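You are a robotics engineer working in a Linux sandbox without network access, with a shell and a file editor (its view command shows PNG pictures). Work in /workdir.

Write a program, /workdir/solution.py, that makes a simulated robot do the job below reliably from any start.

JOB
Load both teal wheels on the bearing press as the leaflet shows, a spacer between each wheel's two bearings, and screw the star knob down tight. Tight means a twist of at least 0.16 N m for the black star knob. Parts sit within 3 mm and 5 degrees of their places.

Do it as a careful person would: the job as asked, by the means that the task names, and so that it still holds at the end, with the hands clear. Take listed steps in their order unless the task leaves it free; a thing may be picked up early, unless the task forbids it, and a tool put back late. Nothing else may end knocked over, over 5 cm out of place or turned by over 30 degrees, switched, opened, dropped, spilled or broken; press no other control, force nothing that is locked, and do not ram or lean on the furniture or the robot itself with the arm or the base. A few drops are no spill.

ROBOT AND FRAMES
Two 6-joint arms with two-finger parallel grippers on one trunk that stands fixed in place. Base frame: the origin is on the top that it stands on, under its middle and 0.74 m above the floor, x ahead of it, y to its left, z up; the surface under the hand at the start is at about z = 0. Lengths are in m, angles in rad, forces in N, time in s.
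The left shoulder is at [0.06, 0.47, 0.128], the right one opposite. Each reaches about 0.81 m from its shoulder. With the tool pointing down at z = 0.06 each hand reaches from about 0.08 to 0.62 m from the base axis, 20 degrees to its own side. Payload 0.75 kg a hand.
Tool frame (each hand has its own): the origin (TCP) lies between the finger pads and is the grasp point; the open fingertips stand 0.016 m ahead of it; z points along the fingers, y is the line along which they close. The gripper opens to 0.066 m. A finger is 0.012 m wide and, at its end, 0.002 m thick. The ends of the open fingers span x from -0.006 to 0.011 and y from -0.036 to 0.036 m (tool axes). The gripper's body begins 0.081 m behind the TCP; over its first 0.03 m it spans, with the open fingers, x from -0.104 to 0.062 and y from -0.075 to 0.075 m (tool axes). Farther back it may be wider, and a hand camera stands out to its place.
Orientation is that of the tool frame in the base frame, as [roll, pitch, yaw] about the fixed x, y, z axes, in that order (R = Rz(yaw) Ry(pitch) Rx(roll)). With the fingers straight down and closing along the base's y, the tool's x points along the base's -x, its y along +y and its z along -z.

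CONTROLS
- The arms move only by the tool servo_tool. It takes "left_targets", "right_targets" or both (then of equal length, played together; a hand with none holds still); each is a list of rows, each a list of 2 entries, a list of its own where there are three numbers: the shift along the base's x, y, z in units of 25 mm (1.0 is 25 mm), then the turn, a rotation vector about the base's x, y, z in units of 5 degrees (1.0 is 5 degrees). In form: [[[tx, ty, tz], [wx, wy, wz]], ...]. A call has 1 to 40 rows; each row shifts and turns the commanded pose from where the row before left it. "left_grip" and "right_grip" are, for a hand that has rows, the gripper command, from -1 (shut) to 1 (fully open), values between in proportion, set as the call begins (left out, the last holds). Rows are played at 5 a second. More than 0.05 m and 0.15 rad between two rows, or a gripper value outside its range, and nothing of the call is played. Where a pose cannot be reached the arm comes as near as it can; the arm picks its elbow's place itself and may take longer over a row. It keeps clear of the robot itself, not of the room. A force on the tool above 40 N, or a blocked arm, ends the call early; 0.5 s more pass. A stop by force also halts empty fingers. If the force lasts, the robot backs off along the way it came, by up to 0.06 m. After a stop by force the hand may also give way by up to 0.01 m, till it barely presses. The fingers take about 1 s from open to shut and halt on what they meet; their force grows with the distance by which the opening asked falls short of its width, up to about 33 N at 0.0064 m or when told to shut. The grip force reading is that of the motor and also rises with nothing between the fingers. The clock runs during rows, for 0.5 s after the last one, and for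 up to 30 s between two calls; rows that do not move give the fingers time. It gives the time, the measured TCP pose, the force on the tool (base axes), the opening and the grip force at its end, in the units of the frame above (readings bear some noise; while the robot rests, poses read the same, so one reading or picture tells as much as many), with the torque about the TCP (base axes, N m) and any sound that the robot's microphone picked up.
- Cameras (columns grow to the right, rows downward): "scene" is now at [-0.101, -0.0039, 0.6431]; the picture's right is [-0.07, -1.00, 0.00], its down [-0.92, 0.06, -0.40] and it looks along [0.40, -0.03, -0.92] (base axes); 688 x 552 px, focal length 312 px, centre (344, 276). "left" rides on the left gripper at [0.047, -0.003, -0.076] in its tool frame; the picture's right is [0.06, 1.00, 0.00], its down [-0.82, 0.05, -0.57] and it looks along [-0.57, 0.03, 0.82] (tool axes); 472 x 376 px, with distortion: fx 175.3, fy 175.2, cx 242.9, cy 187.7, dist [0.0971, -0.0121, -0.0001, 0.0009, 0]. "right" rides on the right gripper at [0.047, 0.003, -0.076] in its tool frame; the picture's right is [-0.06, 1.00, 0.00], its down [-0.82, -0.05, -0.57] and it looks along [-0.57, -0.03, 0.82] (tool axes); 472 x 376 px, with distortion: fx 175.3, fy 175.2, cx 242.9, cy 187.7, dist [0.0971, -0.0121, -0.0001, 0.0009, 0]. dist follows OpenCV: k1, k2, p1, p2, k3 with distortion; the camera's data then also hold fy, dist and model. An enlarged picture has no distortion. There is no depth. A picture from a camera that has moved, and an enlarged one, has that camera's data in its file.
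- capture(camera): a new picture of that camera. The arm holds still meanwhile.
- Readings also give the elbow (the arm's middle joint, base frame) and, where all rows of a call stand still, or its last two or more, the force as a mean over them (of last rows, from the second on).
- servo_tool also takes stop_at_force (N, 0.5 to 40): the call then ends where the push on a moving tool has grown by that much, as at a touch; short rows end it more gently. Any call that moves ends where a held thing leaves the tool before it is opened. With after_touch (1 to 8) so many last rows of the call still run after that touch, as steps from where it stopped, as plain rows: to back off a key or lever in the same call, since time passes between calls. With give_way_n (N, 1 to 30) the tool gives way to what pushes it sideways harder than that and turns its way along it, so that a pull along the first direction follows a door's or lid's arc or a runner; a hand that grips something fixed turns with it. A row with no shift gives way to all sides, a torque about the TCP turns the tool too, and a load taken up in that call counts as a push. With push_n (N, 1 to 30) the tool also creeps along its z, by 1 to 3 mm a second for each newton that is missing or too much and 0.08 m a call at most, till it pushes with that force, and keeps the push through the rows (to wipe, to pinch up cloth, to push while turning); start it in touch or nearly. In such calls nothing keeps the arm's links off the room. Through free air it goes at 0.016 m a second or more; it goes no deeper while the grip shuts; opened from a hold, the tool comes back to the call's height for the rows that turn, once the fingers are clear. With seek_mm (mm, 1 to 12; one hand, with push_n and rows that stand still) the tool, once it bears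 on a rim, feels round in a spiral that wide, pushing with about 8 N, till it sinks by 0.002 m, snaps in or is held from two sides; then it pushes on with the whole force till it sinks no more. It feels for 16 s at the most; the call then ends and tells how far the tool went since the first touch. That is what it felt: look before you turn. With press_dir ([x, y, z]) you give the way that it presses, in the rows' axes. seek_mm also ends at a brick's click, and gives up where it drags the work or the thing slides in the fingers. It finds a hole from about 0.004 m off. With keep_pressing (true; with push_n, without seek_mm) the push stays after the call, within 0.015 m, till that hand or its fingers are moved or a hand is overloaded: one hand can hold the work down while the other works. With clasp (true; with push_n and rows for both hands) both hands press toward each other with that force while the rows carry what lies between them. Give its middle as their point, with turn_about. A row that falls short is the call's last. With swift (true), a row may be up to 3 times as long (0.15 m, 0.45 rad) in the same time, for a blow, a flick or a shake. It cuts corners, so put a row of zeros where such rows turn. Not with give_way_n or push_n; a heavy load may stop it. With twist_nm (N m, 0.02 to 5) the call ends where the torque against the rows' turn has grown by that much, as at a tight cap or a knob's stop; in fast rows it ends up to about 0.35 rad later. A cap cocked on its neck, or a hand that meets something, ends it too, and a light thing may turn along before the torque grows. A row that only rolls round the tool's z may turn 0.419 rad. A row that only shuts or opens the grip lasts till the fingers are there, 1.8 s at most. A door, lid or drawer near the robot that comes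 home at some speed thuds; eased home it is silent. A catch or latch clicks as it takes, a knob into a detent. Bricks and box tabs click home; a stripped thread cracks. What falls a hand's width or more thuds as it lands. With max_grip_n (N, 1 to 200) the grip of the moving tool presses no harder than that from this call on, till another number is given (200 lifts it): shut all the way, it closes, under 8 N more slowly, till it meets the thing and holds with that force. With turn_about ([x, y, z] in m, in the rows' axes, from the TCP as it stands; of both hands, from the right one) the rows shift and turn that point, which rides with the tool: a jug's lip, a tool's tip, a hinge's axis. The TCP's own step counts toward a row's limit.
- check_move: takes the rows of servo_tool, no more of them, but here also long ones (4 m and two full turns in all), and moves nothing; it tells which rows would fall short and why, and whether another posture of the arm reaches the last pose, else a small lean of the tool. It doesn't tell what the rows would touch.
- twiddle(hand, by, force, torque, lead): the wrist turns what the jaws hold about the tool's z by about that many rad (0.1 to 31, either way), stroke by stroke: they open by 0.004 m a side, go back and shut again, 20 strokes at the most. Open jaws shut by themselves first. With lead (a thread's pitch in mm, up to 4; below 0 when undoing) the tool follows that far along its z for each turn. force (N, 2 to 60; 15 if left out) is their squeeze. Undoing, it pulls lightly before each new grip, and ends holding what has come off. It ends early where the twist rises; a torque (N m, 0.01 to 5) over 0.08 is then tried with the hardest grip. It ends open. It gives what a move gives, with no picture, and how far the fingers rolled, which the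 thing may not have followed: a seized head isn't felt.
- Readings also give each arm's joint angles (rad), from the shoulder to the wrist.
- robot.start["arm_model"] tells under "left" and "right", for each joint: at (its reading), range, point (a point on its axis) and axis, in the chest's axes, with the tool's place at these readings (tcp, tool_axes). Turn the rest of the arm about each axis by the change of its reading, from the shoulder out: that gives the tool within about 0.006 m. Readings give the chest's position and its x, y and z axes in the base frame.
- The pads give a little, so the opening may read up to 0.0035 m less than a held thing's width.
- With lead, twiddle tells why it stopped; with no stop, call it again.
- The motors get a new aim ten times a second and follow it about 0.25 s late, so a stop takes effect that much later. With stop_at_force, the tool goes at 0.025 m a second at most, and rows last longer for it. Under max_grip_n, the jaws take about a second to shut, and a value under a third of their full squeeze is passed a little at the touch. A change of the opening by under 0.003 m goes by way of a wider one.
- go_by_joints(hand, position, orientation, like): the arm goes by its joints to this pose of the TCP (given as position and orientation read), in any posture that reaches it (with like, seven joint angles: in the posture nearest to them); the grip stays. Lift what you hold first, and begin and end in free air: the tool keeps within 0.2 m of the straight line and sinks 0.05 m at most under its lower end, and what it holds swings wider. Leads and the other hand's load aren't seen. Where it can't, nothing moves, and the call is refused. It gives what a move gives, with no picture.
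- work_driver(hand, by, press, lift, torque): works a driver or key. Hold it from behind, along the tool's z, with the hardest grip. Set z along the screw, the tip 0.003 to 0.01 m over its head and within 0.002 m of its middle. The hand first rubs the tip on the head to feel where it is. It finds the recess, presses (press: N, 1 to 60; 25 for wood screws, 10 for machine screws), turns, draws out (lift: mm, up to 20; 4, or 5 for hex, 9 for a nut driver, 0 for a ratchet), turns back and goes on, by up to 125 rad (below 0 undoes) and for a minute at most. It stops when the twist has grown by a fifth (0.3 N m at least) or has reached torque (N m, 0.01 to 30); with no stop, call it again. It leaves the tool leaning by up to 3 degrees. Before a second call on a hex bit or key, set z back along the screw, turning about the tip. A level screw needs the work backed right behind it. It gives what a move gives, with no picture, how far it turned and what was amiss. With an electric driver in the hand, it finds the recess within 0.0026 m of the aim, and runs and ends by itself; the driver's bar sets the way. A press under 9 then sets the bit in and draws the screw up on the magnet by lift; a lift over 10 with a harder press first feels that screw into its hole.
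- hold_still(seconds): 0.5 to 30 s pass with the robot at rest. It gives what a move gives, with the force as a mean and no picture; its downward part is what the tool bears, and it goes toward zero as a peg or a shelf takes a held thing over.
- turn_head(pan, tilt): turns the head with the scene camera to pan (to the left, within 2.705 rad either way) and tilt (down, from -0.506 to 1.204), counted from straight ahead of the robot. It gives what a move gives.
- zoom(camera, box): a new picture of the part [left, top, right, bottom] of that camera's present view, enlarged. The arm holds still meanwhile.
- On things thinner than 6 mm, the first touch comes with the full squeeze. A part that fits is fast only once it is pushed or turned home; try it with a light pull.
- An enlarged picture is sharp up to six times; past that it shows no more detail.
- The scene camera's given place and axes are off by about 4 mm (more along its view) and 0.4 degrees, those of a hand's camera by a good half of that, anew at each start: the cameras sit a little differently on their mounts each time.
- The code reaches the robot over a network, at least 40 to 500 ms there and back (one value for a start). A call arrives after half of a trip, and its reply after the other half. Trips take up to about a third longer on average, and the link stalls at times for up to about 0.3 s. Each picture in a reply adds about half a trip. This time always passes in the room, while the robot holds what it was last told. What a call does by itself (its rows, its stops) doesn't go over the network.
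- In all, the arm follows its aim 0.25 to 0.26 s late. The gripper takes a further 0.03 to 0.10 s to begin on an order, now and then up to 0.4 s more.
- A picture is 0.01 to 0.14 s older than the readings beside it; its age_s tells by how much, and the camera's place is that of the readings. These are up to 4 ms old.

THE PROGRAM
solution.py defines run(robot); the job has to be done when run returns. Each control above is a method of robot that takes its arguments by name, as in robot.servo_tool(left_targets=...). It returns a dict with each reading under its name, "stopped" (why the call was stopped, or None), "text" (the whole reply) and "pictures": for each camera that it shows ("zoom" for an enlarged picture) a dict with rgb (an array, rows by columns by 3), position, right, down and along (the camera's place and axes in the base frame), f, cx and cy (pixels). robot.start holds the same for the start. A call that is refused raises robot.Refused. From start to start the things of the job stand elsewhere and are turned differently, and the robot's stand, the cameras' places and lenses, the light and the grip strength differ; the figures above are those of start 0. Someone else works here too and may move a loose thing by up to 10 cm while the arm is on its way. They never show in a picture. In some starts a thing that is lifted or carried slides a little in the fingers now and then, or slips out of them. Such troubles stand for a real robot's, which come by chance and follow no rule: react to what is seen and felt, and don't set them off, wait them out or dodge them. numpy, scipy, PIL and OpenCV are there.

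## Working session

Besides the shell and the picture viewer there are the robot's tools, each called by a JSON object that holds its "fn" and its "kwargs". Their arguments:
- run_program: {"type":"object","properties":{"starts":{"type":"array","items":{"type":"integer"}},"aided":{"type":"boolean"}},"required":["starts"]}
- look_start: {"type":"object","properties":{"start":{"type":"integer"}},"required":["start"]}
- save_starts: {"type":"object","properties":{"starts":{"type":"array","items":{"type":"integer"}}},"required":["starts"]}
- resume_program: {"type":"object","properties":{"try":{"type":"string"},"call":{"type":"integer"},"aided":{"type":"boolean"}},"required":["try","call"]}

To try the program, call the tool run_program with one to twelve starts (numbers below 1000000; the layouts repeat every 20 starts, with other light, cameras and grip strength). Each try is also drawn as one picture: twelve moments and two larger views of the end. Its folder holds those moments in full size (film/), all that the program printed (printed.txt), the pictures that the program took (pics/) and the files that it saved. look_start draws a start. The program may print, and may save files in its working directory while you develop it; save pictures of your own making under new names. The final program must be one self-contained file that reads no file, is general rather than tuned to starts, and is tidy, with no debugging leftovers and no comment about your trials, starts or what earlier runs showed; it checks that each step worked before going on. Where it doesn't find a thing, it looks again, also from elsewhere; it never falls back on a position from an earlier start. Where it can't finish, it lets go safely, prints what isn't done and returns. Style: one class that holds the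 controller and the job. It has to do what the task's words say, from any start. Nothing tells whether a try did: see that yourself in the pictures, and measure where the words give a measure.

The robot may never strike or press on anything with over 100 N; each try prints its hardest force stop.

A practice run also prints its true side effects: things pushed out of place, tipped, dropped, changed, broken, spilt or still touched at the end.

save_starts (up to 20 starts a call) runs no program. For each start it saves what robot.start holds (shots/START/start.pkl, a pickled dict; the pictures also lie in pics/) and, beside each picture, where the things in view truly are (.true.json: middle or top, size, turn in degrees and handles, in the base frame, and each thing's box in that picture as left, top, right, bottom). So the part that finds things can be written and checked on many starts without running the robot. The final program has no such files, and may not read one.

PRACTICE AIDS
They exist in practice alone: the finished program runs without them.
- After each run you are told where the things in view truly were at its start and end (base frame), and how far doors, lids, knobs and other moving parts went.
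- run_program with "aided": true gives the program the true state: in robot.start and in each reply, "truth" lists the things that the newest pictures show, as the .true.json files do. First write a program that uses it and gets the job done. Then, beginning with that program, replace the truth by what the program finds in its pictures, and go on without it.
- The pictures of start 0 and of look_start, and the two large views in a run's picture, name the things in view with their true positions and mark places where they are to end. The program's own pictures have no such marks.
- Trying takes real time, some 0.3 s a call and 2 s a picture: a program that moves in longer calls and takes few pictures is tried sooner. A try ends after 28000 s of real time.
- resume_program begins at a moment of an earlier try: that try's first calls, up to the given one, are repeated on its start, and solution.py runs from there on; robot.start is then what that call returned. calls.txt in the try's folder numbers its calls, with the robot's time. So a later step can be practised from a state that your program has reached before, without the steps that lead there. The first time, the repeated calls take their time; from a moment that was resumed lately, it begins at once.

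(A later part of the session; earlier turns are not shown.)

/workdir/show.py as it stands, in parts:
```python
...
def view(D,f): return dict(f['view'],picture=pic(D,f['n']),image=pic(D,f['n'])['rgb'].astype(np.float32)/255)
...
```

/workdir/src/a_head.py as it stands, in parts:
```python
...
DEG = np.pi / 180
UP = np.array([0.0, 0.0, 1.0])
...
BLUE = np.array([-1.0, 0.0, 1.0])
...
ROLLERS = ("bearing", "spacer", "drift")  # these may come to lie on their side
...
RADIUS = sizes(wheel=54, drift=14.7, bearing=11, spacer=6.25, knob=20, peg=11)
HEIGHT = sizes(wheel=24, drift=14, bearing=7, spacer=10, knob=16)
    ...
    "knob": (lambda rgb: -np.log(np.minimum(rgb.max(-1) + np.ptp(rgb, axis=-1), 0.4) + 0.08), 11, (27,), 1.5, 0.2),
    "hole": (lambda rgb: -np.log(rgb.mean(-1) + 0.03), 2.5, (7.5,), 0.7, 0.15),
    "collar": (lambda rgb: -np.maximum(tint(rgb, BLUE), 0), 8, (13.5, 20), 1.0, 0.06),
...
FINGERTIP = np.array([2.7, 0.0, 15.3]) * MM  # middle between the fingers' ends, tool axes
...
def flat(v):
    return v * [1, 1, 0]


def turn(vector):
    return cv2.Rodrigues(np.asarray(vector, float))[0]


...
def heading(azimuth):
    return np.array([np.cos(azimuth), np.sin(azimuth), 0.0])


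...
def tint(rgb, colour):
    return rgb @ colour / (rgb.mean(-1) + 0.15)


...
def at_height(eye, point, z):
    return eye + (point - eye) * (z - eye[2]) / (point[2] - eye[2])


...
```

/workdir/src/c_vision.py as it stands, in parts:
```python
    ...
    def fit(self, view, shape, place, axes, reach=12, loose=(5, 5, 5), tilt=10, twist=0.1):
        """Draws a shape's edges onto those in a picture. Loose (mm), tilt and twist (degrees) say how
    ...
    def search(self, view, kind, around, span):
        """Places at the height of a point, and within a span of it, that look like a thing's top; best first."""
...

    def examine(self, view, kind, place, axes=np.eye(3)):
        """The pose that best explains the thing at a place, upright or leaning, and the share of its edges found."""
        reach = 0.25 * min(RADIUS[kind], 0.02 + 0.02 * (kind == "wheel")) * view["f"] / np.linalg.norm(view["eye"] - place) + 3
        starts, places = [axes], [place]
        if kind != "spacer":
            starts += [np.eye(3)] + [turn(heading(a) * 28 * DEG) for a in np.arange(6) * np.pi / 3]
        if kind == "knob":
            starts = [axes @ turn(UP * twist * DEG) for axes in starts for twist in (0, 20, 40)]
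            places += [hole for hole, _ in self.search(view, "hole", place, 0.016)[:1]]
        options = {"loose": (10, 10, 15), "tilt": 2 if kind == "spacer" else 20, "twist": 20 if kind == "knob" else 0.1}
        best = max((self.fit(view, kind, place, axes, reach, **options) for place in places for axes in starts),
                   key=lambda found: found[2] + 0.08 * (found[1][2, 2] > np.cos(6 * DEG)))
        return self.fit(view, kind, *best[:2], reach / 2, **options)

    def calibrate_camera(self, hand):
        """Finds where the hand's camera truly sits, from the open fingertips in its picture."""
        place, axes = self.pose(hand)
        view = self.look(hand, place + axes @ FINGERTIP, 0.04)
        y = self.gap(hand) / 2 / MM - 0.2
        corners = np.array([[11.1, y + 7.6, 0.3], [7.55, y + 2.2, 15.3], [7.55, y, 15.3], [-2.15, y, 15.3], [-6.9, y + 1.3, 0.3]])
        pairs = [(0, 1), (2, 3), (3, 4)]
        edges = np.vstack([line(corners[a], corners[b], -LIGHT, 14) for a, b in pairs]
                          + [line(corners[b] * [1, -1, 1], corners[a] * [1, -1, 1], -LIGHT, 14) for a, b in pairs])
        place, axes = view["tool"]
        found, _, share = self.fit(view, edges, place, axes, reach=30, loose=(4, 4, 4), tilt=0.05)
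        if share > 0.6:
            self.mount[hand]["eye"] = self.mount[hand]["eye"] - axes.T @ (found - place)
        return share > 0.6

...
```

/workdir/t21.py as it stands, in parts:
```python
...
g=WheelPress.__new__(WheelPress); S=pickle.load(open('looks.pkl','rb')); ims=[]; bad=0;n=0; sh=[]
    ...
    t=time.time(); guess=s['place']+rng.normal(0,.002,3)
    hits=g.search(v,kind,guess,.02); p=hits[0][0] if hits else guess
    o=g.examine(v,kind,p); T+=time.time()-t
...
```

View /workdir/m.png

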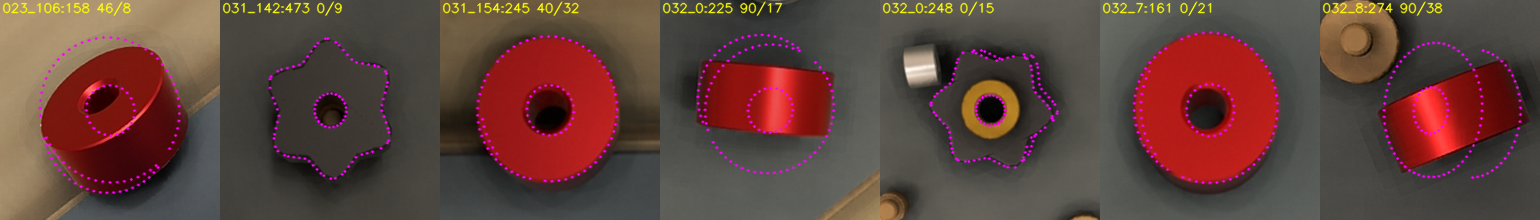

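```bash
cd /workdir && python3 - <<'E'
s=open('src/c_vision.py').read()
a=s.index('    def examine'); b=s.index('    def calibrate_camera')
s=s[:a]+'''    def examine(self, view, kind, place, axes=np.eye(3)):
        """The pose that best explains the thing at a place, be it upright, leaning or on its side,
        and the share of its edges that were found."""
        reach = 0.25 * min(RADIUS[kind], 0.02 + 0.02 * (kind == "wheel")) * view["f"] / np.linalg.norm(view["eye"] - place) + 3
        starts = [(place, np.eye(3), 3), (place, axes, 20)]
        for step in range(6):
            leaning, lying = turn(heading(step * 60 * DEG) * 32 * DEG), turn(heading(step * 30 * DEG) * 90 * DEG)
            starts.append((place + (kind == "drift") * HEIGHT[kind] / 2 * flat(leaning[:, 2]), leaning, 20))
            if kind in ROLLERS:
                middle = at_height(view["eye"], place, place[2] - HEIGHT[kind] + RADIUS[kind])
                starts.append((middle + HEIGHT[kind] / 2 * lying[:, 2], lying, 15))
        if kind == "knob":
            places = [place] + [hole for hole, _ in self.search(view, "hole", place, 0.016)[:1]]
            starts = [(place, axes @ turn(UP * twist * DEG), tilt)
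                      for place in places for _, axes, tilt in starts for twist in (0, 20, 40)]
        options = {"loose": (10, 10, 15), "twist": 20 if kind == "knob" else 0.1}
        fits = [(self.fit(view, kind, place, axes, reach, tilt=tilt, **options), tilt) for place, axes, tilt in starts]
        fits = sorted(fits, key=lambda fit: -fit[0][2] - 0.3 * (fit[1] == 3))[:5]
        fits = [self.fit(view, kind, *found[:2], reach / 2, tilt=tilt, **options) for found, tilt in fits]
        return max(fits, key=lambda found: found[2] + 0.1 * (found[1][2, 2] > np.cos(6 * DEG)))

'''+s[b:]
open('src/c_vision.py','w').write(s)
E
python3 t21.py drift,knob,spacer,bearing,wheel drop
```

```text
025_start0:170 drift true 0 got 11 0.76 hit 1.12 [-6.   6.7 -2.6] WRONG
025_start0:345 drift true 0 got 11 0.85 hit 0.91 [-1.4 -1.9  6.6] WRONG
031_start144:402 knob true 25 got 3 0.53 hit 0.48 [ 6.1 -3.2 -1.7] WRONG
032_start0:217 spacer true 0 got 0 0.80 hit 0.40 [ 6.9 11.3 -3.2] 
032_start0:221 bearing true 36 got 36 1.00 hit 0.00 [ 2.9  8.8 -0.9] 
032_start0:225 drift true 90 got 88 0.93 hit 0.79 [ 5.   8.3 -4.1] 
032_start0:230 bearing true 0 got 0 1.00 hit 0.90 [-1.8  2.7  3.6] 
032_start0:233 spacer true 90 got 88 0.52 hit 0.00 [-1.1 -1.5 11.8] WRONG
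032_start0:237 wheel true 12 got 11 0.98 hit 0.66 [-1.4  2.9  2.4] 
032_start0:240 bearing true 0 got 0 1.00 hit 0.92 [-3.2  3.8  3.5] 
032_start0:244 drift true 24 got 26 0.97 hit 1.35 [-2.5  3.3  3.9] 
032_start0:248 knob true 0 got 1 0.73 hit 0.38 [-0.3  2.3 -2.8] 
032_start7:224 spacer true 90 got 87 0.72 hit 0.00 [  2.8  -0.6 -46.2] 
032_start7:229 bearing true 0 got 0 1.00 hit 0.90 [ -6.  -10.9   5.3] 
032_start7:233 drift true 0 got 1 1.00 hit 1.34 [ -9.9 -12.7   6.3] 
032_start7:238 bearing true 0 got 0 1.00 hit 0.88 [2.2 0.4 1.8] 
032_start7:242 spacer true 0 got 0 0.54 hit 0.69 [ 1.8  0.4 -0.4] WRONG
032_start7:246 wheel true 10 got 12 0.96 hit 0.66 [3.1 0.7 0.6] 
032_start7:249 bearing true 0 got 0 0.55 hit 0.00 [2.1 0.1 2.4] WRONG
032_start7:253 knob true 29 got 30 0.68 hit 0.50 [2.  0.3 4.7] 
032_start8:246 bearing true 0 got 0 1.00 hit 0.81 [-2.2  6.3  1.5] 
032_start8:250 spacer true 0 got 0 0.74 hit 0.88 [-2.8  5.4  3.3] 
032_start8:254 wheel true 0 got 1 0.96 hit 0.63 [-1.7  5.7  0.1] 
032_start8:257 bearing true 33 got 1 1.00 hit 0.80 [ 20.8 -22.1  -4.4] WRONG
032_start8:261 drift true 0 got 0 1.00 hit 1.20 [-4.8  2.5  0.4] 
032_start8:266 spacer true 0 got 0 0.74 hit 0.85 [ 0.8 11.7  2.5] 
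032_start8:270 bearing true 0 got 0 1.00 hit 0.86 [-1.8 11.3  6.5] 
032_start8:274 drift true 90 got 93 0.73 hit 0.78 [4.6 9.9 7.9] 
032_start8:278 knob true 0 got 1 0.69 hit 0.48 [1.1 9.1 6.7] 
7 of 71 share 0.82 min 0.52 1.1s each
```

View /workdir/m.png

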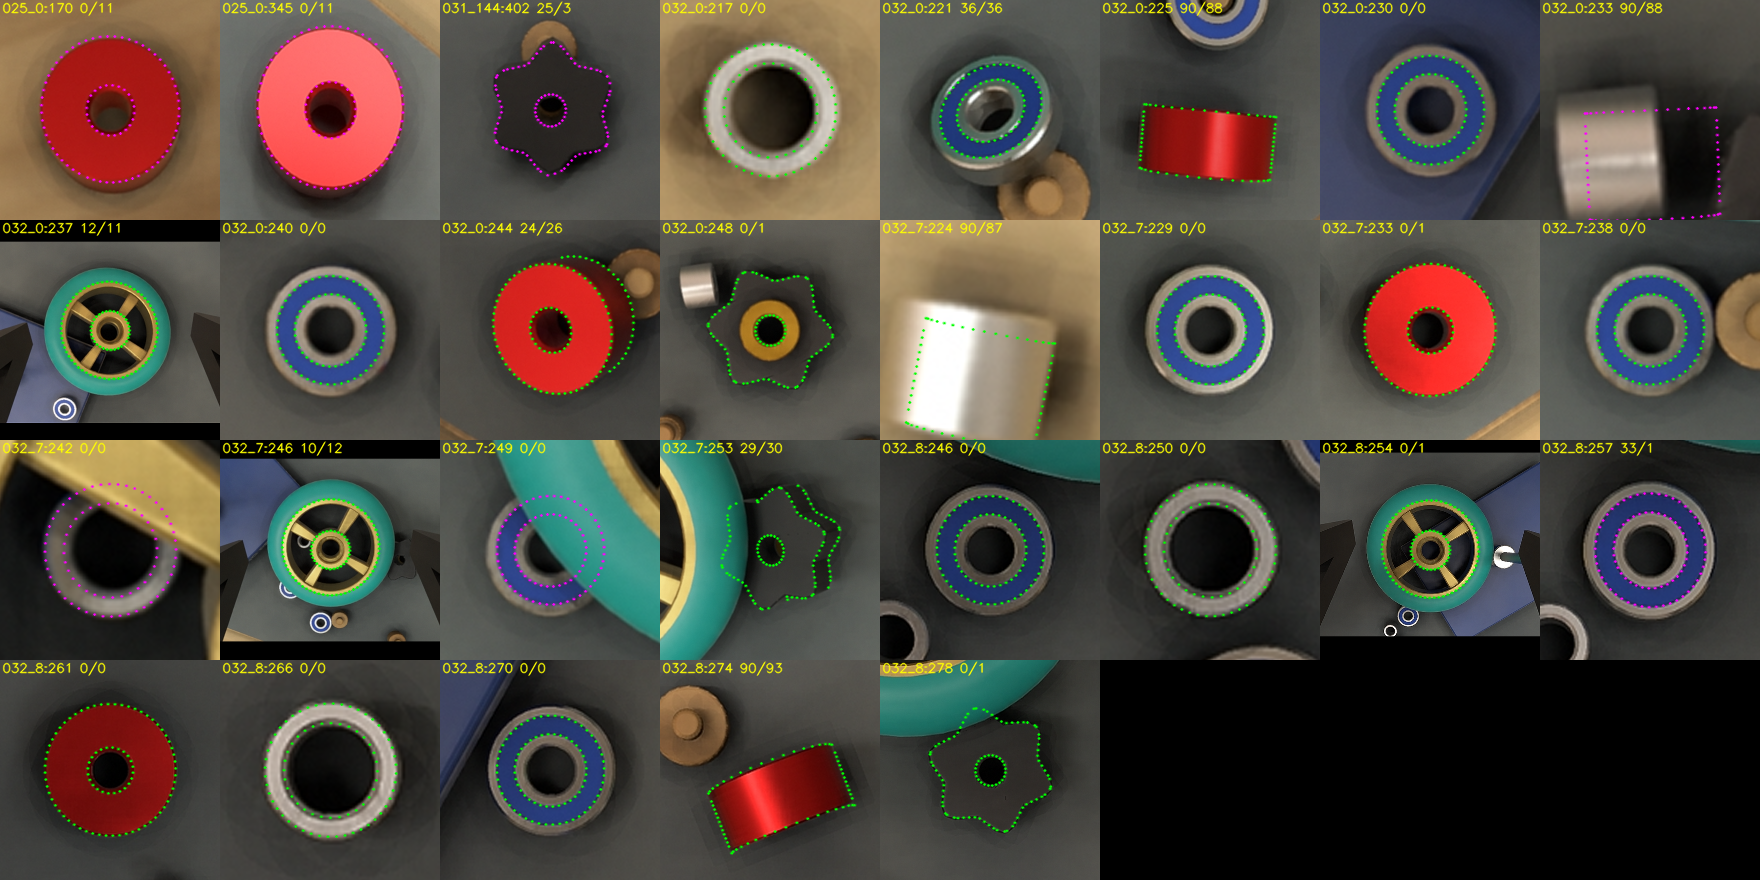

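```bash
cd /workdir && python3 - <<'E'
def sub(f,a,b,n=1):
    s=open(f).read(); assert s.count(a)>=1,(f,a); open(f,'w').write(s.replace(a,b) if n==0 else s.replace(a,b,n))
sub('src/c_vision.py','''        fits = sorted(fits, key=lambda fit: -fit[0][2] - 0.3 * (fit[1] == 3))[:5]
        fits = [self.fit(view, kind, *found[:2], reach / 2, tilt=tilt, **options) for found, tilt in fits]
        return max(fits, key=lambda found: found[2] + 0.1 * (found[1][2, 2] > np.cos(6 * DEG)))
''','''        fits.sort(key=lambda fit: -fit[0][2])
        fits = [self.fit(view, kind, *found[:2], reach / 2, tilt=tilt, **options)
                for found, tilt in fits[:4] + [fit for fit in fits if fit[1] == 3][:1]]
        return max(fits, key=lambda found: found[2] + 0.08 * (found[1][2, 2] > np.cos(6 * DEG)))
''')
sub('src/c_vision.py','''    def examine(''','''    def clues(self, view, kind, around, span):
        """As search, but with the places too where such a thing may lean or lie on its side."""
        return sorted(((place, score * (1 if pattern == kind else 0.5)) for pattern in (kind, *CLUES.get(kind, ()))
                       for place, score in self.search(view, pattern, around, span)), key=lambda hit: -hit[1])

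    def examine(''')
sub('src/a_head.py','''    "hole": (''','''    "steel": (lambda rgb: np.log(rgb.min(-1) + 0.08), 3, (10,), 0.6, 0.15),
    "seal": (lambda rgb: tint(rgb, BLUE), 6.8, (14,), 0.8, 0.2),
    "hole": (''')
sub('src/a_head.py','''}

FINGERTIP''','''}
CLUES = {"bearing": ("seal", "steel"), "spacer": ("steel",)}  # for a part that leans or lies on its side

FINGERTIP''')
sub('t21.py','hits=g.search(v,kind,guess,.02)','hits=g.clues(v,kind,guess,.014)')
E
python3 t21.py drift,knob,spacer,bearing,wheel;  python3 t21.py spacer,bearing all
```

```text
025_start0:170 drift true 0 got 11 0.76 hit 1.12 [-6.   6.7 -2.6] WRONG
025_start0:345 drift true 0 got 11 0.85 hit 0.91 [-1.4 -1.9  6.6] WRONG
032_start0:233 spacer true 90 got 75 0.73 hit 0.40 [-0.8  1.4  8.6] WRONG
032_start7:242 spacer true 0 got 31 0.62 hit 0.69 [ 3.4  1.1 -0.6] WRONG
032_start7:249 bearing true 0 got 87 0.55 hit 0.21 [ 7.2 -9.  -1.7] WRONG
5 of 71 share 0.83 min 0.55 1.1s each
032_start0:217 spacer true 0 got 0 0.80 hit 0.39 [ 6.9 11.3 -3.2] 
032_start0:221 bearing true 36 got 36 1.00 hit 0.39 [ 2.9  8.8 -0.9] 
032_start0:230 bearing true 0 got 0 1.00 hit 0.90 [-1.8  2.7  3.6] 
032_start0:233 spacer true 90 got 75 0.73 hit 0.41 [-0.8  1.4  8.7] WRONG
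032_start0:240 bearing true 0 got 0 1.00 hit 0.91 [-3.2  3.8  3.5] 
032_start7:224 spacer true 90 got 77 0.73 hit 0.34 [  3.    0.4 -54.1] WRONG
032_start7:229 bearing true 0 got 0 1.00 hit 0.90 [ -6.  -10.9   5.3] 
032_start7:238 bearing true 0 got 0 1.00 hit 0.89 [2.2 0.4 1.7] 
032_start7:242 spacer true 0 got 30 0.62 hit 0.70 [3.5 1.  0.5] WRONG
032_start7:249 bearing true 0 got 80 0.55 hit 0.20 [  9.8 -13.7 -43.2] WRONG
032_start8:246 bearing true 0 got 0 1.00 hit 0.80 [-2.2  6.3  1.5] 
032_start8:250 spacer true 0 got 0 0.74 hit 0.90 [-2.8  5.4  3.3] 
032_start8:257 bearing true 33 got 33 1.00 hit 0.53 [-3.3  5.9  0.7] 
032_start8:266 spacer true 0 got 5 0.75 hit 0.82 [ 0.8 11.3  3.5] 
032_start8:270 bearing true 0 got 0 1.00 hit 0.85 [-1.8 11.3  6.5] 
4 of 15 share 0.86 min 0.55 0.3s each
```

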